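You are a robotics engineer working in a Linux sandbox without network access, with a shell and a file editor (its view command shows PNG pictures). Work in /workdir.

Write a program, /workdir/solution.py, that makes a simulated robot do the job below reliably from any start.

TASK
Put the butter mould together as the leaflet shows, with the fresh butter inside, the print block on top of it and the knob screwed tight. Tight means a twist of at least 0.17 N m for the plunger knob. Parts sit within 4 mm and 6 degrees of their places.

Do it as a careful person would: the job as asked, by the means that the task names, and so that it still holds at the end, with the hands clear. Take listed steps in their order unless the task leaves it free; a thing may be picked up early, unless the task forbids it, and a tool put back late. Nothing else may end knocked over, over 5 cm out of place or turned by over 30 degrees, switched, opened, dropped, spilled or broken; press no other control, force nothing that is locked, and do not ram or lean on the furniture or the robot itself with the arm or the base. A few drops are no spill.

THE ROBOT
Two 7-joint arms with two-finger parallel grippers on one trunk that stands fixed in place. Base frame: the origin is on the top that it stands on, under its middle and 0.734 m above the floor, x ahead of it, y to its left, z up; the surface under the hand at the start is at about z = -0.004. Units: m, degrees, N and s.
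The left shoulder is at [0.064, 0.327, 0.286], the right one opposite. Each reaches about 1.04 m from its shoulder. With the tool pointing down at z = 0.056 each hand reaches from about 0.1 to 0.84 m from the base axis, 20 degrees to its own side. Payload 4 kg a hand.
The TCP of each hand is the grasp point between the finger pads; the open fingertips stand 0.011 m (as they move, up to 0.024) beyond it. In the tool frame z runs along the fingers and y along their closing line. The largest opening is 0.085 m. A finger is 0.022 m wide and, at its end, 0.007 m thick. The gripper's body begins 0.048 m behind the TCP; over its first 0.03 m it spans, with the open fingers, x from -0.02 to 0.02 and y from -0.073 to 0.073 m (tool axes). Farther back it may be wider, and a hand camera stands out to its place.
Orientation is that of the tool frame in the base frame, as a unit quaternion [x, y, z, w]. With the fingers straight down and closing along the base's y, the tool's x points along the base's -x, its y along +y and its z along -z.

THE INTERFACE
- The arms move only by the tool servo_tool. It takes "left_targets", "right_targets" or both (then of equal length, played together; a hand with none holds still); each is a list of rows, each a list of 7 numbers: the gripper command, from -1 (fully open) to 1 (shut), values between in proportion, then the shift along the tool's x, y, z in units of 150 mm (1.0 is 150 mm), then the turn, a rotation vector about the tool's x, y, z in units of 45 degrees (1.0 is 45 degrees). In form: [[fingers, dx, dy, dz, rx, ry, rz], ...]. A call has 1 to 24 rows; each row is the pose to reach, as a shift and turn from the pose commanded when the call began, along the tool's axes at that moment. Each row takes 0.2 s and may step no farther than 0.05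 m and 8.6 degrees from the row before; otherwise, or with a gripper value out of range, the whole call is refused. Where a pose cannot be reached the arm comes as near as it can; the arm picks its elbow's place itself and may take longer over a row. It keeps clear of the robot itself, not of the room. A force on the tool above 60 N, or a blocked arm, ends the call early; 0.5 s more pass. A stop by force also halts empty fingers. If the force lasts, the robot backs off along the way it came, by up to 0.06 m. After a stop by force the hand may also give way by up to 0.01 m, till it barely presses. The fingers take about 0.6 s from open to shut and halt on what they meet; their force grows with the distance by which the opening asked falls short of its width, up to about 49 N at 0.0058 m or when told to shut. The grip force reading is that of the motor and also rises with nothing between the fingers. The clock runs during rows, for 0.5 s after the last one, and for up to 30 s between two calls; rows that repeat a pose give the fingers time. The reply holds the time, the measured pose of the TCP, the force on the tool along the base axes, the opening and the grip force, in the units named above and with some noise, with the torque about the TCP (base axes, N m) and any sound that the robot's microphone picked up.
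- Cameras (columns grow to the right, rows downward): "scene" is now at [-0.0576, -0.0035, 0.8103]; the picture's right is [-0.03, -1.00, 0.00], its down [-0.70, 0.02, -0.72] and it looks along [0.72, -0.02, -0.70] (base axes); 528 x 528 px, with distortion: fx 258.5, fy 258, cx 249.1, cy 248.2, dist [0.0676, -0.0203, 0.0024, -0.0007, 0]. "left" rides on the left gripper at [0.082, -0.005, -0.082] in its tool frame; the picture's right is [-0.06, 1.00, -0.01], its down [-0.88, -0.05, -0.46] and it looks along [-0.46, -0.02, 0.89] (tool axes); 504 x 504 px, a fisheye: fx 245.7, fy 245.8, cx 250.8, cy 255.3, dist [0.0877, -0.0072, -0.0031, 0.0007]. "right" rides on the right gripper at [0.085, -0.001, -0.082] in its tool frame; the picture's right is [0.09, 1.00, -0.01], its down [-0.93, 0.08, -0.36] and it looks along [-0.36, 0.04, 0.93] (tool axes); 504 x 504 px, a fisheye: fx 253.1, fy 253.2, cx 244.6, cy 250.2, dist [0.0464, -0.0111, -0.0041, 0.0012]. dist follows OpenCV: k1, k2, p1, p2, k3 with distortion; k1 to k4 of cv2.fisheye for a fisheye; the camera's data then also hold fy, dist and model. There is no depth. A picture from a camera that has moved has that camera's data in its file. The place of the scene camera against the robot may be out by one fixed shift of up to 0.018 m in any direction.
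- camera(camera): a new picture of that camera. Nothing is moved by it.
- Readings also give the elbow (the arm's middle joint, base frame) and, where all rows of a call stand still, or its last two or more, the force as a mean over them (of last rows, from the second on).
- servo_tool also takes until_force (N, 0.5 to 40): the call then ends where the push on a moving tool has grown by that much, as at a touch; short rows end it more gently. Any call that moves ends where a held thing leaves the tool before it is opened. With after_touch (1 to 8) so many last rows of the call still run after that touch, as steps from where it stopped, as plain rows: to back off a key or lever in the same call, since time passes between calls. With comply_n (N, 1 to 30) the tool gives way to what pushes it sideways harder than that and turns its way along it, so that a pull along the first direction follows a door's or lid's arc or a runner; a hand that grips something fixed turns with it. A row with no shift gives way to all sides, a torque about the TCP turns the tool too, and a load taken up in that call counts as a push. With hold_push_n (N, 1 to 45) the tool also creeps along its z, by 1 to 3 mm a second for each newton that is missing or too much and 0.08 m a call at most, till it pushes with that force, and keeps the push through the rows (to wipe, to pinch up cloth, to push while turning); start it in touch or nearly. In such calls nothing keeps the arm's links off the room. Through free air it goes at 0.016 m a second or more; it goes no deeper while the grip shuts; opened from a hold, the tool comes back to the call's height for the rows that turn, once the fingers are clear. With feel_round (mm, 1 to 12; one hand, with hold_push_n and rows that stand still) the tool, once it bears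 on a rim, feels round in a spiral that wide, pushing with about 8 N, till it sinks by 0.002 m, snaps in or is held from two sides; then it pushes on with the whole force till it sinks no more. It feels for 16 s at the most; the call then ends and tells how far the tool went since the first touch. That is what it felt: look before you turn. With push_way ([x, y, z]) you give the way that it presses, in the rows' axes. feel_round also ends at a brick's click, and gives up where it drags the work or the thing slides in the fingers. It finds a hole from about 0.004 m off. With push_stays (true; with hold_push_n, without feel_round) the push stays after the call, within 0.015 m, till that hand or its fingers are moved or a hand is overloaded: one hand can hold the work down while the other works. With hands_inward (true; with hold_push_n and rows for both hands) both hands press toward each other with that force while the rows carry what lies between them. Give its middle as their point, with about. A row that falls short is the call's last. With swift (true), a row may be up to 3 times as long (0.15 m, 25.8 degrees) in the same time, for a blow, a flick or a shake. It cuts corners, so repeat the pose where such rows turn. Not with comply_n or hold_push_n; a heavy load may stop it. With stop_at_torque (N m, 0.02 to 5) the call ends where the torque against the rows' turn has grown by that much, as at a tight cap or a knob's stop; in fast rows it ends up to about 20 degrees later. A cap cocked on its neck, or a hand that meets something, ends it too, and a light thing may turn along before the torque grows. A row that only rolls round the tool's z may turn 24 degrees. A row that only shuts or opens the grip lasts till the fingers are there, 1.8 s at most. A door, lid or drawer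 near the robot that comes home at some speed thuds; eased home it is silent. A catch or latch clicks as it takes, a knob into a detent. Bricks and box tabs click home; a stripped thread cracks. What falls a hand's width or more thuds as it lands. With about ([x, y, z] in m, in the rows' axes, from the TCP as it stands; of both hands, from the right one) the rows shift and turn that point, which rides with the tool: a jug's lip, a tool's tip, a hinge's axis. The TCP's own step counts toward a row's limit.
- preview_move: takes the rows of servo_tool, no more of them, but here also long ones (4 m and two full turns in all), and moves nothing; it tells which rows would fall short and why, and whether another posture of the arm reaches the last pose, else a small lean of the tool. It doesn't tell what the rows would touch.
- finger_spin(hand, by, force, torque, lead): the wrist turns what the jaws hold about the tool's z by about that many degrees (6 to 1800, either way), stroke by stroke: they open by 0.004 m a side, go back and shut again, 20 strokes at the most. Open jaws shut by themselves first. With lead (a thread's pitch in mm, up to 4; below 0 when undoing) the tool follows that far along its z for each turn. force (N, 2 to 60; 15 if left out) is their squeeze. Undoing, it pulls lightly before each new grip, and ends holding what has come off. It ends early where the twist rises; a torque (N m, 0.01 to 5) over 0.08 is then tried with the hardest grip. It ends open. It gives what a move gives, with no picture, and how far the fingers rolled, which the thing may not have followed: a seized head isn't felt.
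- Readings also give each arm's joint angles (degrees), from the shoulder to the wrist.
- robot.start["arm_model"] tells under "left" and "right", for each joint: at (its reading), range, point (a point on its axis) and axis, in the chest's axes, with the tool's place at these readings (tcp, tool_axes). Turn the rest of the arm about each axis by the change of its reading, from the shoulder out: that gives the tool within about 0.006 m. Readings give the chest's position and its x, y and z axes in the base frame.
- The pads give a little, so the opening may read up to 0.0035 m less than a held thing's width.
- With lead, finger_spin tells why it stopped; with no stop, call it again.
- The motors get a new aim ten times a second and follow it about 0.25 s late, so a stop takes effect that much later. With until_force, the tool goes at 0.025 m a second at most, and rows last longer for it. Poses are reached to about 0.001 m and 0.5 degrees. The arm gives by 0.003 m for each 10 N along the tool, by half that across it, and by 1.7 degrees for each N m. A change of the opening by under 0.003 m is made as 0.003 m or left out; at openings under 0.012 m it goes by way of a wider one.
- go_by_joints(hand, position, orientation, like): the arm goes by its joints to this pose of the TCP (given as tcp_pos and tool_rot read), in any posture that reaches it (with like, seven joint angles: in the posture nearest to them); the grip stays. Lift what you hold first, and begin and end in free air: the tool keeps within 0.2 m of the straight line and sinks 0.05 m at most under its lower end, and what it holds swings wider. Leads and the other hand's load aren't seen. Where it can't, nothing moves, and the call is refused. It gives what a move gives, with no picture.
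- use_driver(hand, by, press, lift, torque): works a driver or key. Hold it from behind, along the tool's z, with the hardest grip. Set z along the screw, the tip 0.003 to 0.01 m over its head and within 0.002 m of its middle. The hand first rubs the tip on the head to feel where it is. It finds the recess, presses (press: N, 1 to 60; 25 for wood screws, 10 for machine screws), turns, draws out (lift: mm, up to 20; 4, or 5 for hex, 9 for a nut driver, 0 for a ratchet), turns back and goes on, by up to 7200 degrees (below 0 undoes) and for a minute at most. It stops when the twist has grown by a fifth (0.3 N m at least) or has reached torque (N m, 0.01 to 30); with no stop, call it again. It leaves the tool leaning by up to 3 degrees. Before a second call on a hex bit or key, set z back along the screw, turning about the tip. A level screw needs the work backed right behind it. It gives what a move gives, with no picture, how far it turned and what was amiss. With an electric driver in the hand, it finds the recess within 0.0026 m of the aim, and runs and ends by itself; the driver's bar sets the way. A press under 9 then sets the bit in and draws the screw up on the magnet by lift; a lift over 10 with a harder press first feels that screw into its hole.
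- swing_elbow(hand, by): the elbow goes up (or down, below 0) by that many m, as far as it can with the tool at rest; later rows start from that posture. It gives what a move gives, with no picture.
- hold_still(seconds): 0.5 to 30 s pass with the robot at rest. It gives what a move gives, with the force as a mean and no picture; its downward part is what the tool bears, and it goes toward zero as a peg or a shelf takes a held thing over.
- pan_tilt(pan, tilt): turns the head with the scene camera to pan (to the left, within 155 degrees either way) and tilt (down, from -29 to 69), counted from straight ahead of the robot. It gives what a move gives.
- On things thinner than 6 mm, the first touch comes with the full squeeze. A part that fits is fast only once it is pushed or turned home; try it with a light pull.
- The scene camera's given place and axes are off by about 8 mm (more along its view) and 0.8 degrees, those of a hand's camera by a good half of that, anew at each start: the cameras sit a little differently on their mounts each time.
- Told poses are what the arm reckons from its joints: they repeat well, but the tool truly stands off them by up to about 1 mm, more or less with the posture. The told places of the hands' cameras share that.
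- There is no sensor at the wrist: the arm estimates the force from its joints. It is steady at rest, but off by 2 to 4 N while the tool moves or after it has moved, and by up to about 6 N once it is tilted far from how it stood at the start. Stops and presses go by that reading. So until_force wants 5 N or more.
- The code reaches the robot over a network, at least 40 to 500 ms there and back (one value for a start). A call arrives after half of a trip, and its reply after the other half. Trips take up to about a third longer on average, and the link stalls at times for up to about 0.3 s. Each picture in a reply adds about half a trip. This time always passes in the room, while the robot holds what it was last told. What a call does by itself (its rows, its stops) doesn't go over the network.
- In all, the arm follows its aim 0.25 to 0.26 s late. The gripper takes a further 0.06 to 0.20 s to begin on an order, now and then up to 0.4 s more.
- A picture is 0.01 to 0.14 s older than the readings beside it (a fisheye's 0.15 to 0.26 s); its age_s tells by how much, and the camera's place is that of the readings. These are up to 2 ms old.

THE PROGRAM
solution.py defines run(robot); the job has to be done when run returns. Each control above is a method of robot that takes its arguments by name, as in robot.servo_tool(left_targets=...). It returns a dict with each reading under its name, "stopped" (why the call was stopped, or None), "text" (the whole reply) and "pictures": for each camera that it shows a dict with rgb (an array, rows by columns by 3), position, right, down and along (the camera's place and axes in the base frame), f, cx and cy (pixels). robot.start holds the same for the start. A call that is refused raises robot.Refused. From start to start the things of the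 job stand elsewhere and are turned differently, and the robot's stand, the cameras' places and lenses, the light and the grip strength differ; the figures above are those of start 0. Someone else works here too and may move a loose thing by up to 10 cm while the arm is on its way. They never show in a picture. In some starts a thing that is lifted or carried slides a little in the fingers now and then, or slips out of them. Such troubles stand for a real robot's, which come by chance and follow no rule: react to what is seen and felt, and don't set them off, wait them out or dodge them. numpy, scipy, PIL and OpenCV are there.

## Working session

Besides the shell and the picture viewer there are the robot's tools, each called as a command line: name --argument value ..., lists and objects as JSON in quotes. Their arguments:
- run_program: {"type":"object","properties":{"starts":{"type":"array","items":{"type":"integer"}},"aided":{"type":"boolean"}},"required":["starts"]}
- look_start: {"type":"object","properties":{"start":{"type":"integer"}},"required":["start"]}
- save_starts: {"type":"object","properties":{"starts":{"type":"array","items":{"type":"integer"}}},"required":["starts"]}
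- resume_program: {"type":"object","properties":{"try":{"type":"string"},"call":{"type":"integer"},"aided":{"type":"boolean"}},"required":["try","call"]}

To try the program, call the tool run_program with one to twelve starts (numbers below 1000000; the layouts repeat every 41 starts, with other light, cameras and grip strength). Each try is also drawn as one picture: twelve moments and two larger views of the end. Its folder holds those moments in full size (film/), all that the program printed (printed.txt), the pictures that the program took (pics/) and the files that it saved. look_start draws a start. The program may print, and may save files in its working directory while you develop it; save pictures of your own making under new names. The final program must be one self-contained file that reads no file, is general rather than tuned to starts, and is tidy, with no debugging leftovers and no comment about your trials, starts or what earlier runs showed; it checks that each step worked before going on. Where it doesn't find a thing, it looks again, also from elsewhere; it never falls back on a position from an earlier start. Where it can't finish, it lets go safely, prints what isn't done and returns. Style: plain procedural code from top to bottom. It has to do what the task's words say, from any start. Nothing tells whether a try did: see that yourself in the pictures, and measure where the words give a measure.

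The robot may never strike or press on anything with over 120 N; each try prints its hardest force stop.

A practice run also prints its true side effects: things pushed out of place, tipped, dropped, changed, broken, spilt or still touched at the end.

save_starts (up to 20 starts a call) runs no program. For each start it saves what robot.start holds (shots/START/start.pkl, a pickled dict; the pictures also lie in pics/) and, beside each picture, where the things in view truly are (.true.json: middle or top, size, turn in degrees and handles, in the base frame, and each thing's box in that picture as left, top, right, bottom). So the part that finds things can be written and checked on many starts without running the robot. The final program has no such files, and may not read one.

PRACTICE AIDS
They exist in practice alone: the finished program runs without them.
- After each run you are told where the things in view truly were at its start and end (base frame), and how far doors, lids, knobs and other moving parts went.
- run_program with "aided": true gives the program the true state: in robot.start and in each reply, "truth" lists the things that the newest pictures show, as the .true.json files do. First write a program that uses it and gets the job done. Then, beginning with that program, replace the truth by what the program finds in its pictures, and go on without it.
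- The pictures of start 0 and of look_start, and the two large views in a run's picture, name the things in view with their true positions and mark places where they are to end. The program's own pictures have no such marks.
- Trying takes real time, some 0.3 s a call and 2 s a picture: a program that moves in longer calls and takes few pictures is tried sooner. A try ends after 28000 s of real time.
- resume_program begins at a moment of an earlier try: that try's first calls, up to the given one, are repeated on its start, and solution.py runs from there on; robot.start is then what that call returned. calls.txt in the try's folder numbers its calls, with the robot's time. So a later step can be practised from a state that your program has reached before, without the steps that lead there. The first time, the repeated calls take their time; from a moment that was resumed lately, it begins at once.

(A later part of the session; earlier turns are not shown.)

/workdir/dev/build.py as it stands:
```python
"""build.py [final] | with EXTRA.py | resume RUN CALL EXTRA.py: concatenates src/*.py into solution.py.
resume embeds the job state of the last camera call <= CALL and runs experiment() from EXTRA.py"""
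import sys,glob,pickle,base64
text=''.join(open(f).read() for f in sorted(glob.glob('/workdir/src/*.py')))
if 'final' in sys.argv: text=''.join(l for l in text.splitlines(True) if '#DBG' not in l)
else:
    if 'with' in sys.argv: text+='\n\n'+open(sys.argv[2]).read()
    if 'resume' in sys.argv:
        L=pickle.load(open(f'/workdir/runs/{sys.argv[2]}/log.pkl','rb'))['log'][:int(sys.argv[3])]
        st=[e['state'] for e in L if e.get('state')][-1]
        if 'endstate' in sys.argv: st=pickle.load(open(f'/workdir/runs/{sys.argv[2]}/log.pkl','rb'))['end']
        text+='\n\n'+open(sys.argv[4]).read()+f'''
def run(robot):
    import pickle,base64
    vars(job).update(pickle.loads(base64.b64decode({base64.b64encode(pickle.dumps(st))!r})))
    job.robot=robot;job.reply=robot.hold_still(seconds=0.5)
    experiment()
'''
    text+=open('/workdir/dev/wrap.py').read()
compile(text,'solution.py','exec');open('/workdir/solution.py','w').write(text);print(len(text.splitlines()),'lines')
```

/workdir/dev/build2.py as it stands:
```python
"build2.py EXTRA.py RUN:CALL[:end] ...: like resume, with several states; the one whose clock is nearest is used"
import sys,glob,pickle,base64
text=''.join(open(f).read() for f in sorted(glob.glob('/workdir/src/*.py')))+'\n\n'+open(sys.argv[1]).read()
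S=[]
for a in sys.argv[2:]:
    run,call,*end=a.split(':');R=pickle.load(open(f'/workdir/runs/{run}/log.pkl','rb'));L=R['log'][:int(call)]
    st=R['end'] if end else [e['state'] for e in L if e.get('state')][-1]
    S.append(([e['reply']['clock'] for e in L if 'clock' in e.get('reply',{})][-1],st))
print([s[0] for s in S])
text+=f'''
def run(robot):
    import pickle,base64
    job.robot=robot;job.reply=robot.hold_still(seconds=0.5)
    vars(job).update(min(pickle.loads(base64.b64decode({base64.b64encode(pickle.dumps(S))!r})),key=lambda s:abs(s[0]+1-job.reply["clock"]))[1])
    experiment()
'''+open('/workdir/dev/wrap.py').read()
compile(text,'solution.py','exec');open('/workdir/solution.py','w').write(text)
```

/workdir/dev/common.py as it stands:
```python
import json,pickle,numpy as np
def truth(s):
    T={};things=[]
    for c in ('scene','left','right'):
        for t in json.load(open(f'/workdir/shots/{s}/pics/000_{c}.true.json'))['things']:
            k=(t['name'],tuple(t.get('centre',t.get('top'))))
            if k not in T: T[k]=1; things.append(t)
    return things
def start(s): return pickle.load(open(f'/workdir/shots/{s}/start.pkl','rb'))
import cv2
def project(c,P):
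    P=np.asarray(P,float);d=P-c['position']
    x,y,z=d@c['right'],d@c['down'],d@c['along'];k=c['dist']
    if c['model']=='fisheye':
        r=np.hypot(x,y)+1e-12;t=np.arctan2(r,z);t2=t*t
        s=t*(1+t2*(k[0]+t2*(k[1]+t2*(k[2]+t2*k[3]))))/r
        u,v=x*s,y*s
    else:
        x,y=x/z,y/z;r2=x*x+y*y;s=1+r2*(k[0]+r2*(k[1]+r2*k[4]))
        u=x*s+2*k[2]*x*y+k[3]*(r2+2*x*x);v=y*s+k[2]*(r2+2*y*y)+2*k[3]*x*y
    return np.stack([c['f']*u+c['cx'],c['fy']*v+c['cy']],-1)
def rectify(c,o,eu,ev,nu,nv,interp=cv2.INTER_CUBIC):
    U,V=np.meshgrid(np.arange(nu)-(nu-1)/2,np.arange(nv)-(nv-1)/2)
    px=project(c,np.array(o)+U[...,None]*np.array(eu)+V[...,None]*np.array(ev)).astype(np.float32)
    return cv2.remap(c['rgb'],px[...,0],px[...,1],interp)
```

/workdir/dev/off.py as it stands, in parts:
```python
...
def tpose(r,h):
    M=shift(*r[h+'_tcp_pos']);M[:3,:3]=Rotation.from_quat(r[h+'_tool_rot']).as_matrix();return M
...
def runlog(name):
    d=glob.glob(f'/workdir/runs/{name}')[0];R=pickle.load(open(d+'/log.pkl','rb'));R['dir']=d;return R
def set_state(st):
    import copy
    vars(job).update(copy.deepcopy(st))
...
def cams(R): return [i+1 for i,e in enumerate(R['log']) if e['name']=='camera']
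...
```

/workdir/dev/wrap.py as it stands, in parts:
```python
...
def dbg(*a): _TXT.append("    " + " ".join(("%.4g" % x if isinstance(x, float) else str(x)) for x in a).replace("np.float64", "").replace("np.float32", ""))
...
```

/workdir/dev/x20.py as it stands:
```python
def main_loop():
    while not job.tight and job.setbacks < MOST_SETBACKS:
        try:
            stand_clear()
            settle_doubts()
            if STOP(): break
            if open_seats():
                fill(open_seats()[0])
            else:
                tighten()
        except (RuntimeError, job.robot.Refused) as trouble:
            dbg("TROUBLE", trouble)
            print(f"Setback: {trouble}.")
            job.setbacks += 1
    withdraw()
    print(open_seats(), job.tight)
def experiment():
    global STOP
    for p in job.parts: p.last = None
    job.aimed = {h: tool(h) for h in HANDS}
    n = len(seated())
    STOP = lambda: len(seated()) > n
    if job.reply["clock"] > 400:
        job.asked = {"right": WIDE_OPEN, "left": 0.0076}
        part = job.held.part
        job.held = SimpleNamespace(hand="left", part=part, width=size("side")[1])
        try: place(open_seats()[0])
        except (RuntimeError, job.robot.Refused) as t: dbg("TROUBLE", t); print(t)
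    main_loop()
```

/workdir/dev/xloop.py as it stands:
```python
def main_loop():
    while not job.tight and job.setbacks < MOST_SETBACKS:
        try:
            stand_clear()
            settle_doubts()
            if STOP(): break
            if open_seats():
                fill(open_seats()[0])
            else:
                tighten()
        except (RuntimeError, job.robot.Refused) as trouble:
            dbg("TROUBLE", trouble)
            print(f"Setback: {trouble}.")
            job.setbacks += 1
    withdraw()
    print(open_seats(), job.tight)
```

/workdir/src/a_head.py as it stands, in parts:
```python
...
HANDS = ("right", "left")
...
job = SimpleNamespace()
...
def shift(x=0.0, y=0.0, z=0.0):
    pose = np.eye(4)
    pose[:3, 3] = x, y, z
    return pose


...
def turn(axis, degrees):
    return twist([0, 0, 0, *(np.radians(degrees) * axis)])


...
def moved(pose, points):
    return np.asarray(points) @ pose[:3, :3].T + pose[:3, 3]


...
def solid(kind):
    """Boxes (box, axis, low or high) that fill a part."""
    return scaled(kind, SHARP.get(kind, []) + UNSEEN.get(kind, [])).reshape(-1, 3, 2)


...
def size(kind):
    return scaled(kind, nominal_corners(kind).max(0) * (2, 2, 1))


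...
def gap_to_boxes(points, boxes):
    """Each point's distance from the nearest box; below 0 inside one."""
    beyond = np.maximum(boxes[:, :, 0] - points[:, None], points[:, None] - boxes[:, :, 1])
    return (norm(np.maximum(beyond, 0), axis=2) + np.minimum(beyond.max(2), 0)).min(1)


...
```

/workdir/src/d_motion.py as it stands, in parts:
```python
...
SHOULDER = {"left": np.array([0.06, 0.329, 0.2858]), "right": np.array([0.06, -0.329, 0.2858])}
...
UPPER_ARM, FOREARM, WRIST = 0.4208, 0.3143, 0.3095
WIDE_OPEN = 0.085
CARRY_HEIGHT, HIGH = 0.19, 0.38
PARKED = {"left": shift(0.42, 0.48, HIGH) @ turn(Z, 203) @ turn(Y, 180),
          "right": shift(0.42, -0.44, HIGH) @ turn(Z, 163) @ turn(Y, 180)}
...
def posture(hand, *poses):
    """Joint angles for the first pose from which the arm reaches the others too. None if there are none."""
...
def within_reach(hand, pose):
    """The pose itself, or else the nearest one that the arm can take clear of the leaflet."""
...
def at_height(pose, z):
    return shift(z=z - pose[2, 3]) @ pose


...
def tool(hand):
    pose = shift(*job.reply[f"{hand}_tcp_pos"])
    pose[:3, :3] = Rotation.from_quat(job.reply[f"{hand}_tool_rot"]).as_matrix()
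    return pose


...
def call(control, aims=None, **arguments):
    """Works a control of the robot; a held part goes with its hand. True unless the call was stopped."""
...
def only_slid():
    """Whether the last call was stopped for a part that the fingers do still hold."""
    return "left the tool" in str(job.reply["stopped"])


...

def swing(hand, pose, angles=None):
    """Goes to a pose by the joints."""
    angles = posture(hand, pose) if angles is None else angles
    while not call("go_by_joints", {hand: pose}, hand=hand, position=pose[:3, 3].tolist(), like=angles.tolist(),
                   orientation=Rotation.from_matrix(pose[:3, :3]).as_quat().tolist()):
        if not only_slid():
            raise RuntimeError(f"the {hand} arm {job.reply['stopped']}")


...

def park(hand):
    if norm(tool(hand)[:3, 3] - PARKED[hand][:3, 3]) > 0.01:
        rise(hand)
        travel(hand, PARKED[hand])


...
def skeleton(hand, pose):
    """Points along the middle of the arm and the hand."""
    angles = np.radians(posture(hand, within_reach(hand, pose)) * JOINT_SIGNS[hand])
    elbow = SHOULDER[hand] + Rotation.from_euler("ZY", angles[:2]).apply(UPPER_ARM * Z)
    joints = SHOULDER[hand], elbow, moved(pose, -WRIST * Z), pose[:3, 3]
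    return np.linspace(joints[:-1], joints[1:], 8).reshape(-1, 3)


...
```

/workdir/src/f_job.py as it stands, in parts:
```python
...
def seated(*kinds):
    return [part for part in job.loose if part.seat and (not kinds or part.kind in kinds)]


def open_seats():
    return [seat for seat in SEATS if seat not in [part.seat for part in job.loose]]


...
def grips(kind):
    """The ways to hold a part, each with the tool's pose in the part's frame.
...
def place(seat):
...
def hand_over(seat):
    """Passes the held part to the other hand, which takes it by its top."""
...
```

```bash
cd /workdir/dev && python3 - <<'E'
t=open('../src/d_motion.py').read()
a=t.index('def swing(');b=t.index('def park(')
t=t[:a]+'''def swing(hand, pose, angles):
    """Goes to a pose by the joints, in the posture nearest to these angles."""
    while not call("go_by_joints", {hand: pose}, hand=hand, position=pose[:3, 3].tolist(), like=angles.tolist(),
                   orientation=Rotation.from_matrix(pose[:3, :3]).as_quat().tolist()):
        if not only_slid():
            raise RuntimeError(f"the {hand} arm {job.reply['stopped']}")


def upright_stops(hand, goal, angles, height):
    """Poses over the hand and over its goal, with the fingers straight down and the wrist wound as it is there."""
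    stops = []
    for pose, joints in (tool(hand), job.reply[f"{hand}_joint angles"]), (goal, angles):
        spot = shift(*pose[:2, 3], max(pose[2, 3], height))
        choice = [within_reach(hand, spot @ turn(Z, yaw) @ turn(Y, 180)) for yaw in range(0, 360, 30)]
        stops.append(choice[np.argmin([abs(posture(hand, stop)[6] - joints[6]) for stop in choice])])
    return stops


def routes(hand, goal, angles):
    """Yields the stops on ever wider ways to a pose: low unless the leaflet is near, high up, round by the side."""
    line, leaflet = np.linspace(tool(hand)[:3, 3], goal[:3, 3], 20), job.leaflet.pose
    if leaflet is not None and gap_to_boxes(moved(inv(leaflet), line), solid("leaflet")).min() > 0.1:
        yield []
        yield upright_stops(hand, goal, angles, 0.25)
    yield [within_reach(hand, at_height(stop, HIGH)) for stop in (tool(hand), goal) if stop[2, 3] < HIGH - 0.03]
    here, there = upright_stops(hand, goal, angles, HIGH)
    yield [here, PARKED[hand], there]


def travel(hand, goal, *later):
    """Goes to a pose in free air, in a posture that suits the later poses too."""
    angles = posture(hand, goal, *later)
    trouble = RuntimeError(f"the {hand} hand can't reach {np.round(goal[:3, 3], 2)}")
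    for stops in [] if angles is None else routes(hand, goal, angles):
        try:
            for stop in stops:
                swing(hand, stop, posture(hand, stop))
            swing(hand, goal, angles)
            return
        except job.robot.Refused as refusal:
            trouble = refusal
    raise trouble


'''+t[b:]
open('../src/d_motion.py','w').write(t)
E
sed -n '/^283 /,/^293 /p' ../runs/050_start113/log.txt | cut -c1-170
cat xloop.py > x20.py; cat >> x20.py <<'E'
def experiment():
    global STOP
    for p in job.parts: p.last = None
    job.aimed = {h: tool(h) for h in HANDS}
    n = len(seated())
    STOP = lambda: len(seated()) > n
    try:
        if job.reply["clock"] < 500:
            job.asked = {"right": WIDE_OPEN, "left": 0.0076}
            job.held = SimpleNamespace(hand="left", part=job.held.part, width=size("side")[1])
        else:
            part = job.doubted[0]
            grip = min(grips("end"), key=lambda g: norm(part.pose @ g.approach - job.failed_grips[-1][1]))
            part.pose = tool("left") @ inv(grip.pose)
            job.asked = {"right": WIDE_OPEN, "left": grip.width - 0.0026}
            job.held = SimpleNamespace(hand="left", part=part, width=grip.width)
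            hand_over(open_seats()[0])
        place(open_seats()[0])
    except (RuntimeError, job.robot.Refused) as t: dbg("TROUBLE", t); print(t)
    main_loop()
E
python3 build2.py x20.py 047_start7007:190 050_start113:286
```

```text
283 t680.8 servo l  p[548.9, 263.2, 29.0] F[-0.2, -0.2, 0.7] w61.2 g0.1
284 t681.9 servo l  p[549.1, 262.9, 29.6] F[-0.3, -0.6, 0.8] w58.0 g15.9
    grip end 57.9 58 15.9
285 t683.3 servo l  p[549.2, 262.9, 49.6] F[1.2, 0.9, -1.4] w58.0 g16.0
286 t685.8 servo l  p[549.6, 262.9, 190.7] F[-3.4, 0.3, -0.8] w58.0 g15.8
    handover end cost 0.00 d[-0.0, 0.0, 54.5] r[0.0, 180.0, 0.0]
287 go_by_joints REFUSED it found no way there; nothing moved
288 t688.8 go_by l  p[549.5, 262.9, 381.1] F[0.3, 1.5, -1.9] w58.0 g16.0 q[7, 25, -1, 60, 0, 94, 88]
289 go_by_joints REFUSED it found no way there; nothing moved
290 t690.2 go_by l  p[549.6, 262.9, 379.8] F[-0.1, -0.2, -2.1] w58.0 g15.7 q[8, 25, 0, 60, 0, 94, 83]
291 t695.3 go_by l  p[419.9, 480.1, 380.1] F[-1.0, 0.2, -1.5] w58.0 g15.8 q[-20, 10, 3, 81, 0, 88, 0]
292 t698.9 go_by l  p[572.6, 68.4, 386.3] F[-1.5, -2.3, -0.9] w54.0 g0.0 q[26, 41, -2, 32, 1, 107, -56] ['heard: thud', 'stopped (left hand): the held thing left the tool
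    TROUBLE the end slipped out of the fingers
293 t700.3 servo l  p[574.0, 73.0, 386.4] F[0.1, -0.2, -1.6] w63.2 g0.0
[463.5, 685.8]
```

resume_program --try "050_start113" --call 286 --aided true

```text
start 113: the program ran to its end; ended at 773 s after 41 calls; force stops 0; side effects: none; picture: runs/051_start113/film.png
truly, at the start (base frame, m): mould base middle [0.403, -0.051, 0.021], turned 85.0 degrees; long mould side middle [0.342, -0.298, 0.038], turned 85.0 degrees; short mould end middle [0.445, -0.243, 0.032], turned 85.0 degrees; yoke middle [0.577, -0.257, 0.021], turned 161.0 degrees; long mould side middle [0.389, 0.204, 0.038], turned 85.0 degrees; short mould end middle [0.481, 0.129, 0.032], turned -95.0 degrees; yoke middle [0.594, 0.187, 0.021], turned 130.0 degrees; block of fresh butter middle [0.533, -0.389, 0.026], turned -170.0 degrees; print block middle [0.615, -0.031, 0.026], turned 80.0 degrees; plunger knob middle [0.53, 0.185, 0.024], turned 27.0 degrees; black work board middle [0.458, -0.056, 0.007], turned 85.0 degrees; butter mould leaflet middle [0.157, 0.012, 0.128], turned 85.0 degrees
truly, at the end (base frame, m): mould base middle [0.403, -0.051, 0.021], turned 85.0 degrees; long mould side middle [0.372, -0.047, 0.055], turned -95.0 degrees; short mould end middle [0.398, -0.102, 0.06], turned 84.0 degrees; yoke middle [0.577, -0.257, 0.021], turned 161.0 degrees; long mould side middle [0.433, -0.054, 0.055], turned 85.0 degrees; short mould end middle [0.408, 0.001, 0.06], turned -96.0 degrees; yoke middle [0.594, 0.187, 0.021], turned 130.0 degrees; block of fresh butter middle [0.533, -0.389, 0.026], turned -170.0 degrees; print block middle [0.615, -0.031, 0.026], turned 80.0 degrees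; plunger knob middle [0.53, 0.185, 0.024], turned 27.0 degrees
[('yoke', -75, 0, 61, 90), ('yoke', 75, 0, 61, 90), ('butter', 0, 0, 30, 0), ('print block', 0, 0, 70, 0), ('knob', 0, 0, 98, 0)] False
cpu 5 calls 41
```

resume_program --try "047_start7007" --call 190 --aided true

```text
start 7007: the program ran to its end; ended at 516 s after 25 calls; force stops 0; side effects: none; picture: runs/052_start7007/film.png
truly, at the start (base frame, m): mould base middle [0.417, 0.081, 0.02], turned 49.0 degrees; long mould side middle [0.224, -0.084, 0.036], turned 49.0 degrees; short mould end middle [0.34, -0.099, 0.031], turned 49.0 degrees; yoke middle [0.305, -0.249, 0.02], turned -60.0 degrees; long mould side middle [0.554, 0.294, 0.036], turned 49.0 degrees; short mould end middle [0.584, 0.181, 0.031], turned -131.0 degrees; yoke middle [0.67, 0.177, 0.02], turned 8.0 degrees; block of fresh butter middle [0.577, 0.029, 0.024], turned -20.0 degrees; print block middle [0.412, -0.166, 0.024], turned -153.0 degrees; plunger knob middle [0.645, 0.097, 0.023], turned 133.0 degrees; butter mould leaflet middle [0.257, 0.283, 0.127], turned 58.0 degrees; black work board middle [0.459, 0.044, 0.006], turned 49.0 degrees
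truly, at the end (base frame, m): mould base middle [0.417, 0.081, 0.02], turned 49.0 degrees; long mould side middle [0.44, 0.061, 0.053], turned 49.0 degrees; short mould end middle [0.34, -0.099, 0.031], turned 49.0 degrees; yoke middle [0.305, -0.249, 0.02], turned -60.0 degrees; long mould side middle [0.554, 0.294, 0.036], turned 49.0 degrees; short mould end middle [0.584, 0.181, 0.031], turned -131.0 degrees; yoke middle [0.67, 0.177, 0.02], turned 8.0 degrees; block of fresh butter middle [0.577, 0.029, 0.024], turned -20.0 degrees; print block middle [0.412, -0.166, 0.024], turned -153.0 degrees; plunger knob middle [0.645, 0.097, 0.023], turned 133.0 degrees; butter mould leaflet middle [0.257, 0.283, 0.127], turned 58.0 degrees
[('side', 0, 33, 18, 180), ('end', -55, 0, 30, 90), ('end', 55, 0, 30, 90), ('yoke', -75, 0, 61, 90), ('yoke', 75, 0, 61, 90), ('butter', 0, 0, 30, 0), ('print block', 0, 0, 70, 0), ('knob', 0, 0, 98, 0)] False
cpu 3 calls 25
```

```bash
cd /workdir && grep -E "go_by|REFUSED|TROUBLE" runs/051_start113/log.txt | head -14 | cut -c1-140; echo; grep -E "go_by|REFUSED" runs/052_start7007/log.txt | head -5 | cut -c1-140; python3 dev/build.py
```

```text
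2 go_by_joints REFUSED it found no way there; nothing moved
3 t689.2 go_by l  p[549.6, 262.6, 250.7] F[1.1, 2.3, -0.7] w58.0 g15.6 q[7, 28, -1, 80, 0, 72, 82]
4 t697.3 go_by l  p[559.6, 16.4, 249.9] F[1.3, 3.1, 0.2] w58.0 g16.1 q[33, 41, 2, 56, -1, 82, -61]
5 t700.9 go_by l  p[559.9, 16.9, 246.0] F[-1.9, 3.6, -0.3] w58.0 g15.4 q[10, 35, -1, 87, -52, 61, -73]
6 t710.0 go_by r  p[559.9, -72.8, 310.9] F[-0.3, 1.2, -1.5] w84.8 g0.1 q[14, 30, 16, 83, -55, 77, -162]
20 t732.3 go_by l  p[420.1, 480.1, 380.6] F[1.5, 1.1, -0.5] w85.2 g0.0 q[-22, 10, 2, 81, -1, 88, 0]
21 t739.3 go_by r  p[407.6, 0.4, 253.4] F[1.2, 0.2, -0.1] w8.4 g37.2 q[42, 26, -2, 83, 1, 71, -50]
22 t742.9 go_by l  p[522.2, 199.6, 254.1] F[1.4, 2.3, 2.3] w85.2 g0.1 q[-2, 36, -1, 74, -26, 88, -54]
40 t769.6 go_by r  p[419.9, -440.3, 380.5] F[1.9, 0.9, 0.2] w84.8 g0.1 q[-15, 8, 3, 84, 0, 88, 1]
41 t773.3 go_by l  p[420.0, 480.1, 380.0] F[2.3, -1.0, -0.9] w85.2 g0.1 q[-21, 10, 2, 81, -1, 88, 1]

2 go_by_joints REFUSED it found no way there; nothing moved
3 t468.5 go_by l  p[584.6, 18.1, 254.0] F[1.9, 0.9, -0.1] w9.9 g23.6 q[31, 45, 2, 49, -2, 86, -150]
4 t481.4 go_by l  p[472.2, 98.6, 254.5] F[1.0, 1.7, 0.2] w9.9 g23.6 q[28, 25, -2, 84, 1, 71, 90]
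5 t482.7 go_by l  p[472.4, 98.8, 254.6] F[1.8, 2.4, -1.6] w9.9 g23.7 q[28, 25, -2, 84, 1, 71, 101]
6 t486.5 go_by r  p[555.0, -138.6, 254.5] F[1.2, -1.0, -0.5] w85.3 g0.1 q[5, 41, 1, 65, -29, 89, -60]
1889 lines
```

run_program --starts '[117,118,119,120,121,122,123,124,125,126]' --aided true

```text
start 117: the program ran to its end; ended at 970 s after 431 calls; force stops 0; side effects: none; picture: runs/053_start117/film.png
truly, at the start (base frame, m): mould base middle [0.418, -0.033, 0.016], turned 83.0 degrees; long mould side middle [0.351, -0.282, 0.033], turned 83.0 degrees; short mould end middle [0.457, -0.228, 0.027], turned 83.0 degrees; yoke middle [0.528, -0.313, 0.016], turned 60.0 degrees; long mould side middle [0.41, 0.225, 0.033], turned 83.0 degrees; short mould end middle [0.501, 0.148, 0.027], turned 85.0 degrees; yoke middle [0.567, 0.206, 0.016], turned -22.0 degrees; block of fresh butter middle [0.62, -0.017, 0.021], turned -83.0 degrees; print block middle [0.584, -0.122, 0.021], turned 84.0 degrees; plunger knob middle [0.62, 0.162, 0.019], turned -101.0 degrees; black work board middle [0.474, -0.04, 0.002], turned 83.0 degrees; butter mould leaflet middle [0.181, 0.048, 0.123], turned 83.0 degrees
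truly, at the end (base frame, m): mould base middle [0.419, -0.034, 0.016], turned 83.0 degrees; long mould side middle [0.45, -0.038, 0.05], turned 83.0 degrees; short mould end middle [0.412, -0.086, 0.056], turned 82.0 degrees; yoke middle [0.41, -0.104, 0.075], turned 83.0 degrees; long mould side middle [0.387, -0.03, 0.05], turned -97.0 degrees; short mould end middle [0.425, 0.018, 0.056], turned 82.0 degrees; yoke middle [0.427, 0.037, 0.075], turned -97.0 degrees; print block middle [0.419, -0.034, 0.087], turned 85.0 degrees; plunger knob middle [0.419, -0.034, 0.112], turned 157.0 degrees
The mould is together and the knob is tight.
cpu 49 calls 431

start 118: the program ran to its end; ended at 1447 s after 620 calls; force stops 0; side effects: none; picture: runs/053_start118/film.png
truly, at the start (base frame, m): mould base middle [0.406, 0.115, 0.023], turned 96.0 degrees; long mould side middle [0.394, -0.156, 0.041], turned 96.0 degrees; short mould end middle [0.492, -0.105, 0.035], turned 90.0 degrees; yoke middle [0.602, -0.187, 0.023], turned 152.0 degrees; long mould side middle [0.338, 0.377, 0.041], turned 96.0 degrees; short mould end middle [0.449, 0.319, 0.035], turned -84.0 degrees; yoke middle [0.458, 0.45, 0.023], turned -112.0 degrees; block of fresh butter middle [0.576, 0.21, 0.028], turned 65.0 degrees; print block middle [0.626, -0.051, 0.028], turned -147.0 degrees; plunger knob middle [0.39, 0.341, 0.026], turned 170.0 degrees; butter mould leaflet middle [0.168, 0.051, 0.129], turned 96.0 degrees; black work board middle [0.465, 0.121, 0.008], turned 96.0 degrees
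truly, at the end (base frame, m): mould base middle [0.406, 0.114, 0.023], turned 96.0 degrees; long mould side middle [0.373, 0.111, 0.059], turned -84.0 degrees; short mould end middle [0.412, 0.059, 0.065], turned -85.0 degrees; yoke middle [0.413, 0.04, 0.084], turned 96.0 degrees; long mould side middle [0.438, 0.117, 0.059], turned 96.0 degrees; short mould end middle [0.4, 0.169, 0.065], turned -84.0 degrees; yoke middle [0.398, 0.188, 0.084], turned -84.0 degrees; block of fresh butter middle [0.406, 0.114, 0.058], turned -83.0 degrees; print block middle [0.406, 0.113, 0.097], turned -86.0 degrees; plunger knob middle [0.406, 0.113, 0.124], turned 168.0 degrees
Setback: the board is not to be felt where it was seen.
Setback: the side slipped out of the fingers.
Setback: the side slipped out of the fingers.
Setback: the end is not where it was.
The mould is together and the knob is tight.
cpu 109 calls 620

start 119: the program ran to its end; ended at 1131 s after 554 calls; force stops 0; side effects: none; picture: runs/053_start119/film.png
truly, at the start (base frame, m): mould base middle [0.417, 0.081, 0.02], turned 49.0 degrees; long mould side middle [0.224, -0.084, 0.036], turned 49.0 degrees; short mould end middle [0.34, -0.099, 0.031], turned 49.0 degrees; yoke middle [0.305, -0.249, 0.02], turned -60.0 degrees; long mould side middle [0.554, 0.294, 0.036], turned 49.0 degrees; short mould end middle [0.584, 0.181, 0.031], turned -131.0 degrees; yoke middle [0.67, 0.177, 0.02], turned 8.0 degrees; block of fresh butter middle [0.577, 0.029, 0.024], turned -20.0 degrees; print block middle [0.412, -0.166, 0.024], turned -153.0 degrees; plunger knob middle [0.645, 0.097, 0.023], turned 133.0 degrees; butter mould leaflet middle [0.257, 0.283, 0.127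], turned 58.0 degrees; black work board middle [0.459, 0.044, 0.006], turned 49.0 degrees
truly, at the end (base frame, m): mould base middle [0.419, 0.08, 0.02], turned 49.0 degrees; long mould side middle [0.442, 0.059, 0.053], turned 49.0 degrees; short mould end middle [0.384, 0.042, 0.059], turned 48.0 degrees; yoke middle [0.373, 0.028, 0.077], turned -131.0 degrees; long mould side middle [0.396, 0.101, 0.053], turned -131.0 degrees; short mould end middle [0.453, 0.119, 0.059], turned -132.0 degrees; yoke middle [0.465, 0.132, 0.077], turned 49.0 degrees; print block middle [0.419, 0.08, 0.089], turned -133.0 degrees; plunger knob middle [0.419, 0.08, 0.114], turned -144.0 degrees; butter mould leaflet middle [0.257, 0.283, 0.127], turned 58.0 degrees
Setback: the yoke slipped out of the fingers.
Setback: the yoke slipped out of the fingers.
Setback: the knob slipped out of the fingers.
The mould is together and the knob is tight.
cpu 83 calls 554

start 120: the program ran to its end; ended at 1168 s after 510 calls; force stops 0; side effects: none; picture: runs/053_start120/film.png
truly, at the start (base frame, m): mould base middle [0.452, 0.061, 0.022], turned 47.0 degrees; long mould side middle [0.251, -0.098, 0.039], turned 47.0 degrees; short mould end middle [0.368, -0.118, 0.033], turned 47.0 degrees; yoke middle [0.431, -0.197, 0.022], turned -111.0 degrees; long mould side middle [0.597, 0.271, 0.039], turned 47.0 degrees; short mould end middle [0.624, 0.156, 0.033], turned -133.0 degrees; yoke middle [0.575, 0.293, 0.022], turned 138.0 degrees; block of fresh butter middle [0.588, 0.037, 0.027], turned 66.0 degrees; print block middle [0.53, -0.14, 0.027], turned -104.0 degrees; plunger knob middle [0.737, 0.077, 0.025], turned -119.0 degrees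; butter mould leaflet middle [0.266, 0.218, 0.129], turned 44.0 degrees; black work board middle [0.493, 0.022, 0.008], turned 47.0 degrees
truly, at the end (base frame, m): mould base middle [0.454, 0.06, 0.022], turned 47.0 degrees; long mould side middle [0.476, 0.038, 0.056], turned 47.0 degrees; short mould end middle [0.418, 0.022, 0.061], turned 46.0 degrees; yoke middle [0.406, 0.008, 0.08], turned -133.0 degrees; long mould side middle [0.431, 0.081, 0.056], turned -133.0 degrees; short mould end middle [0.489, 0.098, 0.061], turned -134.0 degrees; yoke middle [0.502, 0.11, 0.08], turned 47.0 degrees; block of fresh butter middle [0.454, 0.059, 0.055], turned -133.0 degrees; print block middle [0.454, 0.06, 0.092], turned -135.0 degrees; plunger knob middle [0.454, 0.06, 0.117], turned 172.0 degrees; butter mould leaflet middle [0.266, 0.218, 0.129], turned 44.0 degrees
Setback: the yoke slipped out of the fingers.
Setback: the print block slipped out of the fingers.
The mould is together and the knob is tight.
cpu 69 calls 510

start 121: the program ran to its end; ended at 1054 s after 500 calls; force stops 0; side effects: none; picture: runs/053_start121/film.png
truly, at the start (base frame, m): mould base middle [0.419, 0.01, 0.023], turned 45.0 degrees; long mould side middle [0.207, -0.148, 0.04], turned 45.0 degrees; short mould end middle [0.326, -0.172, 0.034], turned 45.0 degrees; yoke middle [0.252, -0.253, 0.023], turned -66.0 degrees; long mould side middle [0.576, 0.222, 0.04], turned 45.0 degrees; short mould end middle [0.6, 0.102, 0.034], turned -135.0 degrees; yoke middle [0.747, 0.121, 0.023], turned 127.0 degrees; block of fresh butter middle [0.454, -0.172, 0.028], turned 79.0 degrees; print block middle [0.58, -0.093, 0.028], turned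 37.0 degrees; plunger knob middle [0.622, 0.125, 0.026], turned 136.0 degrees; butter mould leaflet middle [0.264, 0.212, 0.129], turned 46.0 degrees; black work board middle [0.46, -0.032, 0.008], turned 45.0 degrees
truly, at the end (base frame, m): mould base middle [0.421, 0.009, 0.023], turned 45.0 degrees; long mould side middle [0.398, 0.031, 0.058], turned -135.0 degrees; short mould end middle [0.382, -0.03, 0.064], turned 44.0 degrees; yoke middle [0.37, -0.043, 0.083], turned 45.0 degrees; long mould side middle [0.443, -0.015, 0.058], turned 45.0 degrees; short mould end middle [0.459, 0.046, 0.064], turned -136.0 degrees; yoke middle [0.473, 0.059, 0.083], turned 45.0 degrees; print block middle [0.421, 0.008, 0.095], turned 47.0 degrees; plunger knob middle [0.421, 0.008, 0.121], turned -122.0 degrees; butter mould leaflet middle [0.264, 0.212, 0.129], turned 46.0 degrees
Setback: the side slipped out of the fingers.
Setback: the knob slipped out of the fingers.
The mould is together and the knob is tight.
cpu 75 calls 500

start 122: the program ran to its end; ended at 814 s after 423 calls; force stops 0; side effects: none; picture: runs/053_start122/film.png
truly, at the start (base frame, m): mould base middle [0.437, 0.089, 0.023], turned 49.0 degrees; long mould side middle [0.243, -0.077, 0.04], turned 49.0 degrees; short mould end middle [0.36, -0.092, 0.034], turned 49.0 degrees; yoke middle [0.332, -0.207, 0.023], turned -121.0 degrees; long mould side middle [0.574, 0.304, 0.04], turned 49.0 degrees; short mould end middle [0.605, 0.19, 0.034], turned -131.0 degrees; yoke middle [0.787, 0.254, 0.023], turned -113.0 degrees; block of fresh butter middle [0.494, -0.093, 0.028], turned 36.0 degrees; print block middle [0.602, -0.011, 0.028], turned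 -178.0 degrees; plunger knob middle [0.705, 0.147, 0.026], turned -46.0 degrees; black work board middle [0.479, 0.052, 0.009], turned 49.0 degrees; butter mould leaflet middle [0.237, 0.219, 0.13], turned 48.0 degrees
truly, at the end (base frame, m): mould base middle [0.438, 0.089, 0.023], turned 49.0 degrees; long mould side middle [0.461, 0.068, 0.057], turned 49.0 degrees; short mould end middle [0.404, 0.05, 0.062], turned 48.0 degrees; yoke middle [0.392, 0.036, 0.081], turned -131.0 degrees; long mould side middle [0.415, 0.11, 0.057], turned -131.0 degrees; short mould end middle [0.473, 0.128, 0.062], turned -132.0 degrees; yoke middle [0.485, 0.141, 0.081], turned -131.0 degrees; print block middle [0.438, 0.088, 0.093], turned -130.0 degrees; plunger knob middle [0.438, 0.088, 0.118], turned -171.0 degrees; butter mould leaflet middle [0.237, 0.219, 0.13], turned 48.0 degrees
The mould is together and the knob is tight.
cpu 49 calls 423

start 123: the program ran to its end; ended at 907 s after 431 calls; force stops 0; side effects: none; picture: runs/053_start123/film.png
truly, at the start (base frame, m): mould base middle [0.431, 0.012, 0.023], turned 85.0 degrees; long mould side middle [0.367, -0.251, 0.041], turned 85.0 degrees; short mould end middle [0.477, -0.192, 0.035], turned -95.0 degrees; yoke middle [0.574, -0.121, 0.023], turned 168.0 degrees; long mould side middle [0.416, 0.283, 0.041], turned 85.0 degrees; short mould end middle [0.513, 0.204, 0.035], turned -95.0 degrees; yoke middle [0.501, 0.368, 0.023], turned -82.0 degrees; block of fresh butter middle [0.591, -0.24, 0.028], turned 132.0 degrees; print block middle [0.618, 0.076, 0.028], turned 173.0 degrees; plunger knob middle [0.638, 0.212, 0.026], turned -149.0 degrees; black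 work board middle [0.49, 0.007, 0.008], turned 85.0 degrees; butter mould leaflet middle [0.179, 0.009, 0.129], turned 81.0 degrees
truly, at the end (base frame, m): mould base middle [0.431, 0.011, 0.023], turned 85.0 degrees; long mould side middle [0.464, 0.008, 0.059], turned 84.0 degrees; short mould end middle [0.426, -0.043, 0.065], turned -96.0 degrees; yoke middle [0.424, -0.063, 0.085], turned 85.0 degrees; long mould side middle [0.398, 0.015, 0.059], turned -96.0 degrees; short mould end middle [0.437, 0.067, 0.065], turned -96.0 degrees; yoke middle [0.439, 0.086, 0.085], turned -95.0 degrees; print block middle [0.431, 0.011, 0.097], turned 83.0 degrees; plunger knob middle [0.431, 0.011, 0.124], turned 86.0 degrees
The mould is together and the knob is tight.
cpu 49 calls 431

start 124: the program ran to its end; ended at 1120 s after 491 calls; force stops 0; side effects: none; picture: runs/053_start124/film.png
truly, at the start (base frame, m): mould base middle [0.472, -0.028, 0.018], turned 92.0 degrees; long mould side middle [0.442, -0.289, 0.035], turned 92.0 degrees; short mould end middle [0.541, -0.219, 0.029], turned 92.0 degrees; yoke middle [0.627, -0.242, 0.018], turned 91.0 degrees; long mould side middle [0.425, 0.231, 0.035], turned 92.0 degrees; short mould end middle [0.55, 0.151, 0.029], turned -79.0 degrees; yoke middle [0.542, 0.271, 0.018], turned -143.0 degrees; block of fresh butter middle [0.615, -0.329, 0.023], turned 135.0 degrees; print block middle [0.677, 0.012, 0.023], turned -50.0 degrees; plunger knob middle [0.593, 0.198, 0.021], turned 18.0 degrees; black work board middle [0.53, -0.026, 0.003], turned 92.0 degrees; butter mould leaflet middle [0.221, 0.037, 0.124], turned 88.0 degrees
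truly, at the end (base frame, m): mould base middle [0.472, -0.03, 0.018], turned 91.0 degrees; long mould side middle [0.441, -0.03, 0.053], turned -89.0 degrees; short mould end middle [0.473, -0.083, 0.058], turned 90.0 degrees; yoke middle [0.474, -0.102, 0.078], turned 91.0 degrees; long mould side middle [0.504, -0.029, 0.053], turned 91.0 degrees; short mould end middle [0.471, 0.024, 0.058], turned -90.0 degrees; yoke middle [0.471, 0.043, 0.078], turned -89.0 degrees; print block middle [0.473, -0.031, 0.09], turned -90.0 degrees; plunger knob middle [0.473, -0.031, 0.116], turned -3.0 degrees
Setback: the board is not to be felt where it was seen.
The mould is together and the knob is tight.
cpu 69 calls 491

start 125: the program ran to its end; ended at 910 s after 431 calls; force stops 0; side effects: none; picture: runs/053_start125/film.png
truly, at the start (base frame, m): mould base middle [0.49, 0.007, 0.019], turned 83.0 degrees; long mould side middle [0.42, -0.25, 0.037], turned 83.0 degrees; short mould end middle [0.53, -0.194, 0.031], turned 83.0 degrees; yoke middle [0.489, -0.268, 0.019], turned -82.0 degrees; long mould side middle [0.483, 0.273, 0.037], turned 83.0 degrees; short mould end middle [0.576, 0.193, 0.031], turned -97.0 degrees; yoke middle [0.549, 0.344, 0.019], turned 4.0 degrees; block of fresh butter middle [0.635, -0.075, 0.024], turned -61.0 degrees; print block middle [0.676, 0.105, 0.024], turned 53.0 degrees; plunger knob middle [0.685, 0.198, 0.022], turned -90.0 degrees; black work board middle [0.548, 0.0, 0.004], turned 83.0 degrees; butter mould leaflet middle [0.233, 0.005, 0.125], turned 86.0 degrees
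truly, at the end (base frame, m): mould base middle [0.491, 0.006, 0.019], turned 83.0 degrees; long mould side middle [0.523, 0.002, 0.054], turned 83.0 degrees; short mould end middle [0.485, -0.048, 0.06], turned 83.0 degrees; yoke middle [0.483, -0.066, 0.08], turned -97.0 degrees; long mould side middle [0.46, 0.01, 0.054], turned -97.0 degrees; short mould end middle [0.498, 0.06, 0.06], turned -97.0 degrees; yoke middle [0.5, 0.079, 0.08], turned 83.0 degrees; print block middle [0.492, 0.006, 0.092], turned -96.0 degrees; plunger knob middle [0.492, 0.006, 0.118], turned -19.0 degrees
The mould is together and the knob is tight.
cpu 55 calls 431

start 126: the program ran to its end; ended at 874 s after 426 calls; force stops 0; side effects: none; picture: runs/053_start126/film.png
truly, at the start (base frame, m): mould base middle [0.425, 0.04, 0.026], turned 45.0 degrees; long mould side middle [0.214, -0.115, 0.043], turned 45.0 degrees; short mould end middle [0.333, -0.139, 0.037], turned 45.0 degrees; yoke middle [0.177, -0.05, 0.021], turned 49.0 degrees; long mould side middle [0.582, 0.25, 0.043], turned 45.0 degrees; short mould end middle [0.606, 0.131, 0.037], turned -135.0 degrees; yoke middle [0.78, 0.216, 0.026], turned -118.0 degrees; block of fresh butter middle [0.363, -0.27, 0.031], turned 59.0 degrees; print block middle [0.559, -0.12, 0.031], turned 33.0 degrees; plunger knob middle [0.593, 0.21, 0.029], turned 42.0 degrees; butter mould leaflet middle [0.307, 0.255, 0.133], turned 47.0 degrees; black work board middle [0.466, -0.001, 0.011], turned 45.0 degrees
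truly, at the end (base frame, m): mould base middle [0.427, 0.039, 0.026], turned 45.0 degrees; long mould side middle [0.449, 0.017, 0.06], turned 44.0 degrees; short mould end middle [0.389, 0.002, 0.066], turned -136.0 degrees; yoke middle [0.375, -0.011, 0.085], turned 45.0 degrees; long mould side middle [0.405, 0.062, 0.06], turned -136.0 degrees; short mould end middle [0.465, 0.077, 0.066], turned -136.0 degrees; yoke middle [0.478, 0.09, 0.085], turned -136.0 degrees; print block middle [0.427, 0.039, 0.098], turned 44.0 degrees; plunger knob middle [0.427, 0.039, 0.123], turned -158.0 degrees; butter mould leaflet middle [0.307, 0.255, 0.133], turned 47.0 degrees
The mould is together and the knob is tight.
cpu 48 calls 426
```

```bash
cd /workdir; for s in 118 124; do grep -B3 "felt -\?[0-9]" runs/053_start$s/log.txt | cut -c1-150; done; grep -h -B2 "felt -\?[0-9]" runs/05[03]_*/log.txt runs/049_*/log.txt | grep -o -E "F\[[^]]*\]|felt -?[0-9.]+|row [0-9]+" | tr '\n' ' ' | sed 's/\(felt -\?[0-9.]*\)/\1\n/g' | cut -c1-100
```

```text
61 t182.8 go_by r  p[493.6, 226.0, 131.4] F[2.6, 0.6, -0.6] w85.2 g0.0 q[52, 68, 0, 22, 0, 90, -52]
62 t184.3 servo r  p[493.5, 225.8, 131.0] F[2.5, 0.6, -0.7] w0.0 g70.6
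63 t188.0 servo r {'until_force': 8} p[493.9, 225.9, 69.3] F[1.7, 0.8, 2.2] w0.0 g79.8 ["stopped in row 15 (right hand): the force on the tool changed
    felt 38.1 [1.7, 0.8, 2.2] [100.0, -40.0, 0.0]
--
125 t361.7 servo r  p[509.8, 114.7, 131.3] F[1.5, -0.3, -0.9] w0.0 g71.5
126 t366.0 servo r {'until_force': 8} p[509.2, 114.8, 40.3] F[0.9, -0.2, 0.5] w0.0 g71.1
127 t370.0 servo r {'until_force': 7} p[509.0, 114.6, 31.3] F[2.2, 0.3, 0.5] w0.0 g71.3 ["stopped in row 16 (right hand): the force on the tool change
    felt 0.2 [2.2, 0.3, 0.5] [-12.0, -44.0, 0.0]
61 t177.1 go_by r  p[586.8, 76.3, 126.7] F[-0.4, 0.0, -0.2] w85.1 g0.0 q[38, 59, 1, 44, -1, 78, -37]
62 t178.6 servo r  p[586.8, 76.3, 126.5] F[-0.4, 0.1, -0.2] w0.0 g47.6
63 t182.9 servo r {'until_force': 8} p[586.3, 76.5, 53.6] F[0.2, 0.3, 0.9] w0.0 g48.1 ["stopped in row 18 (right hand): the force on the tool changed 
    felt 27 [0.2, 0.3, 0.9] [100.0, -60.0, 0.0]
--
125 t351.1 servo r  p[584.3, 4.3, 126.8] F[-1.3, 0.3, 0.1] w0.0 g53.0
126 t355.3 servo r {'until_force': 8} p[584.2, 4.7, 35.9] F[0.2, -0.8, 0.2] w0.0 g53.4
127 t359.2 servo r {'until_force': 7} p[584.4, 4.2, 26.7] F[-0.8, -0.7, 0.7] w0.0 g53.3 ["stopped in row 15 (right hand): the force on the tool change
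    felt -0.1 [-0.8, -0.7, 0.7] [28.0, -56.0, 0.0]
F[-1.0, 0.1, 2.0] F[-2.6, -0.6, 1.5] row 17 felt -0.7
 F[0.3, 0.0, 0.6] F[0.2, -0.8, 1.4] row 19 felt -1.3
 F[1.5, -0.7, 0.6] F[0.5, -0.4, 1.5] row 14 felt 1.6
 F[1.1, 2.0, 2.0] F[2.3, 1.7, 1.3] row 17 felt -0.4
 F[0.4, -0.3, 0.7] F[1.2, 1.2, 1.4] row 15 felt 0.6
 F[-0.2, -0.8, -0.1] F[0.3, 0.2, 0.8] row 16 felt 0.4
 F[0.9, 1.1, 2.5] F[0.3, 1.6, 1.5] row 17 felt -0.4
 F[-0.4, 0.2, 1.5] F[-2.1, -0.4, 1.5] row 14 felt 1.6
 F[-0.5, 1.7, -1.9] F[-0.2, 1.7, -0.1] row 14 felt 0.5
 F[-1.3, 0.6, -0.2] F[-2.0, 0.0, 0.5] row 15 felt 0.8
 F[1.9, -1.4, 3.0] F[2.2, -1.8, 3.5] row 17 felt -0.6
 F[2.5, 0.6, -0.7] F[1.7, 0.8, 2.2] row 15 felt 38.1
 F[0.9, -0.2, 0.5] F[2.2, 0.3, 0.5] row 16 felt 0.2
 F[-0.1, -1.8, 3.5] F[-2.1, -2.7, 3.0] row 17 felt -0.4
 F[0.9, -0.1, 2.1] F[-0.4, 0.3, 2.5] row 17 felt -0
 F[-0.3, 0.0, 1.9] F[-1.0, -0.9, 2.7] row 16 felt -0.4
 F[-0.7, 0.4, 0.8] F[-1.3, 0.2, 1.8] row 16 felt -0.5
 F[0.2, 1.5, 1.1] F[0.2, -0.4, 0.4] row 17 felt 0.2
 F[-0.4, 0.1, -0.2] F[0.2, 0.3, 0.9] row 18 felt 27
 F[0.2, -0.8, 0.2] F[-0.8, -0.7, 0.7] row 15 felt -0.1
 F[0.0, -0.7, 0.6] F[0.5, -0.7, -0.1] row 16 felt -0.1
 F[-1.3, -0.7, -0.6] F[-0.8, -0.5, 0.7] row 15 felt 1
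 F[1.0, -0.3, 1.5] F[-0.8, -0.4, 2.2] row 17 felt -1.1
 F[0.2, -0.9, -0.1] F[-1.1, -1.3, 1.5] row 14 felt 0.4
 F[0.3, -1.1, 0.6] F[-0.2, -1.4, 0.6] row 17 felt -1.2
 F[-0.8, -2.4, 1.0] F[0.4, -0.2, -0.4] row 15 felt 1.1
 F[-0.6, 1.1, 0.8] F[-0.6, 1.7, 0.7] row 12 felt 3.6
 F[-1.8, 0.0, 0.8] F[-1.5, -0.1, 1.4] row 17 felt -1.3
 F[0.8, -1.1, 1.7] F[-0.1, -0.5, 1.9] row 14 felt 0.2
 F[1.1, 0.0, 0.3] F[-0.3, 0.0, 1.3] row 15 felt -0.9
 F[0.2, -3.2, 0.4] F[-0.4, -1.7, 0.2] row 16 felt 0.1
 F[-0.3, -1.2, 0.9] F[-2.0, -1.5, 2.7] row 14 felt 0.2
 
```

```bash
cd /workdir/dev && cat > t56.py <<'E'
from off import *
for s in (118,124):
    R=runlog(f'053_start{s}');L=R['log']
    tip=np.array(L[62]['reply']['right_tcp_pos'])
    print(s,tip,L[62]['reply']['right_elbow'],L[62]['reply']['right_joint angles'],L[62]['reply']['right_torque'],L[61]['reply']['right_torque'])
    C=cams(R)
    for n in (max(c for c in C if c<63),[c for c in C if c>63][2]):
        T=L[n-1]['reply']['truth']
        print(' ',n,[(t['name'].split()[-1],np.round(t['centre'],3).tolist(),t['yaw']) for t in T if norm((np.array(t['centre'])-tip)[:2])<.16 or 'leaflet' in t['name']])
    set_state(L[[c for c in C if c>63][0]-1]['state']) 
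    st=L[max(c for c in C if c<63)-1]['state'];set_state(st)
    pose=tpose(L[62]['reply'],'right');sk=skeleton('right',pose)
    print('  arm axis to leaflet',gap_to_boxes(moved(inv(job.leaflet.pose),sk),solid('leaflet')).min())
import glob
out=[]
for d in sorted(glob.glob('../runs/05[03]_*')+glob.glob('../runs/049_*')+glob.glob('../runs/038_*')):
    R=runlog(d.split('/')[-1]);L=R['log'];set_state(R['end']);best=(9,)
    for i,e in enumerate(L):
        r=e.get('reply',{})
        if 'right_elbow' not in r: continue
        for h in HANDS:
            p=tpose(r,h);J=[SHOULDER[h],np.array(r[h+'_elbow']),moved(p,-WRIST*Z),p[:3,3]]
            sk=np.linspace(J[:-1],J[1:],25).reshape(-1,3)
            g=gap_to_boxes(moved(inv(job.leaflet.pose),sk),solid('leaflet')[:1])
            best=min(best,(round(g.min(),3),i+1,h,int(g.argmin()%3)))
    out.append((best,d.split('/')[-1]))
for o in sorted(out)[:12]: print(o)
E
python3 t56.py
```

```text
118 [0.49 0.23 0.07] [0.3068, -0.022, 0.43] [52.0, 69.9, 0.3, 29.5, -0.2, 80.6, -51.9] [-0.14, 0.41, 0.07] [0.03, 0.43, 0.06]
  60 [('base', [0.406, 0.115, 0.023], 96.0), ('end', [0.449, 0.319, 0.035], -84.0), ('butter', [0.576, 0.21, 0.028], 65.0), ('knob', [0.39, 0.341, 0.026], 170.0), ('board', [0.465, 0.121, 0.008], 96.0), ('leaflet', [0.168, 0.051, 0.129], 96.0)]
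  72 [('base', [0.406, 0.115, 0.023], 96.0), ('end', [0.449, 0.319, 0.035], -84.0), ('butter', [0.519, 0.22, 0.028], 63.0), ('knob', [0.39, 0.341, 0.026], 170.0)]
  arm axis to leaflet 0.09931799730522536
124 [0.59 0.08 0.05] [0.3591, -0.1052, 0.479] [37.8, 62.7, 1.0, 49.0, -1.1, 68.5, -36.9] [0.02, 0.05, -0.04] [-0.02, -0.09, -0.05]
  60 [('base', [0.472, -0.028, 0.018], 92.0), ('end', [0.55, 0.151, 0.029], -79.0), ('block', [0.677, 0.012, 0.023], -50.0), ('knob', [0.593, 0.198, 0.021], 18.0), ('board', [0.53, -0.026, 0.003], 92.0), ('leaflet', [0.221, 0.037, 0.124], 88.0)]
  72 [('base', [0.472, -0.028, 0.018], 92.0), ('end', [0.55, 0.151, 0.029], -79.0), ('block', [0.64, 0.064, 0.023], -49.0), ('knob', [0.593, 0.198, 0.021], 18.0)]
  arm axis to leaflet 0.12250649843020957
((np.float64(0.054), 427, 'right', 2), '050_start113')
((np.float64(0.066), 320, 'left', 0), '053_start118')
((np.float64(0.072), 300, 'left', 0), '049_start105')
((np.float64(0.076), 294, 'right', 0), '049_start103')
((np.float64(0.077), 64, 'right', 0), '038_start62')
((np.float64(0.078), 265, 'left', 0), '050_start108')
((np.float64(0.079), 264, 'left', 0), '038_start67')
((np.float64(0.08), 323, 'left', 0), '050_start107')
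((np.float64(0.081), 387, 'left', 2), '050_start111')
((np.float64(0.082), 269, 'left', 0), '049_start104')
((np.float64(0.082), 306, 'left', 0), '038_start47')
((np.float64(0.083), 271, 'left', 0), '053_start121')
```

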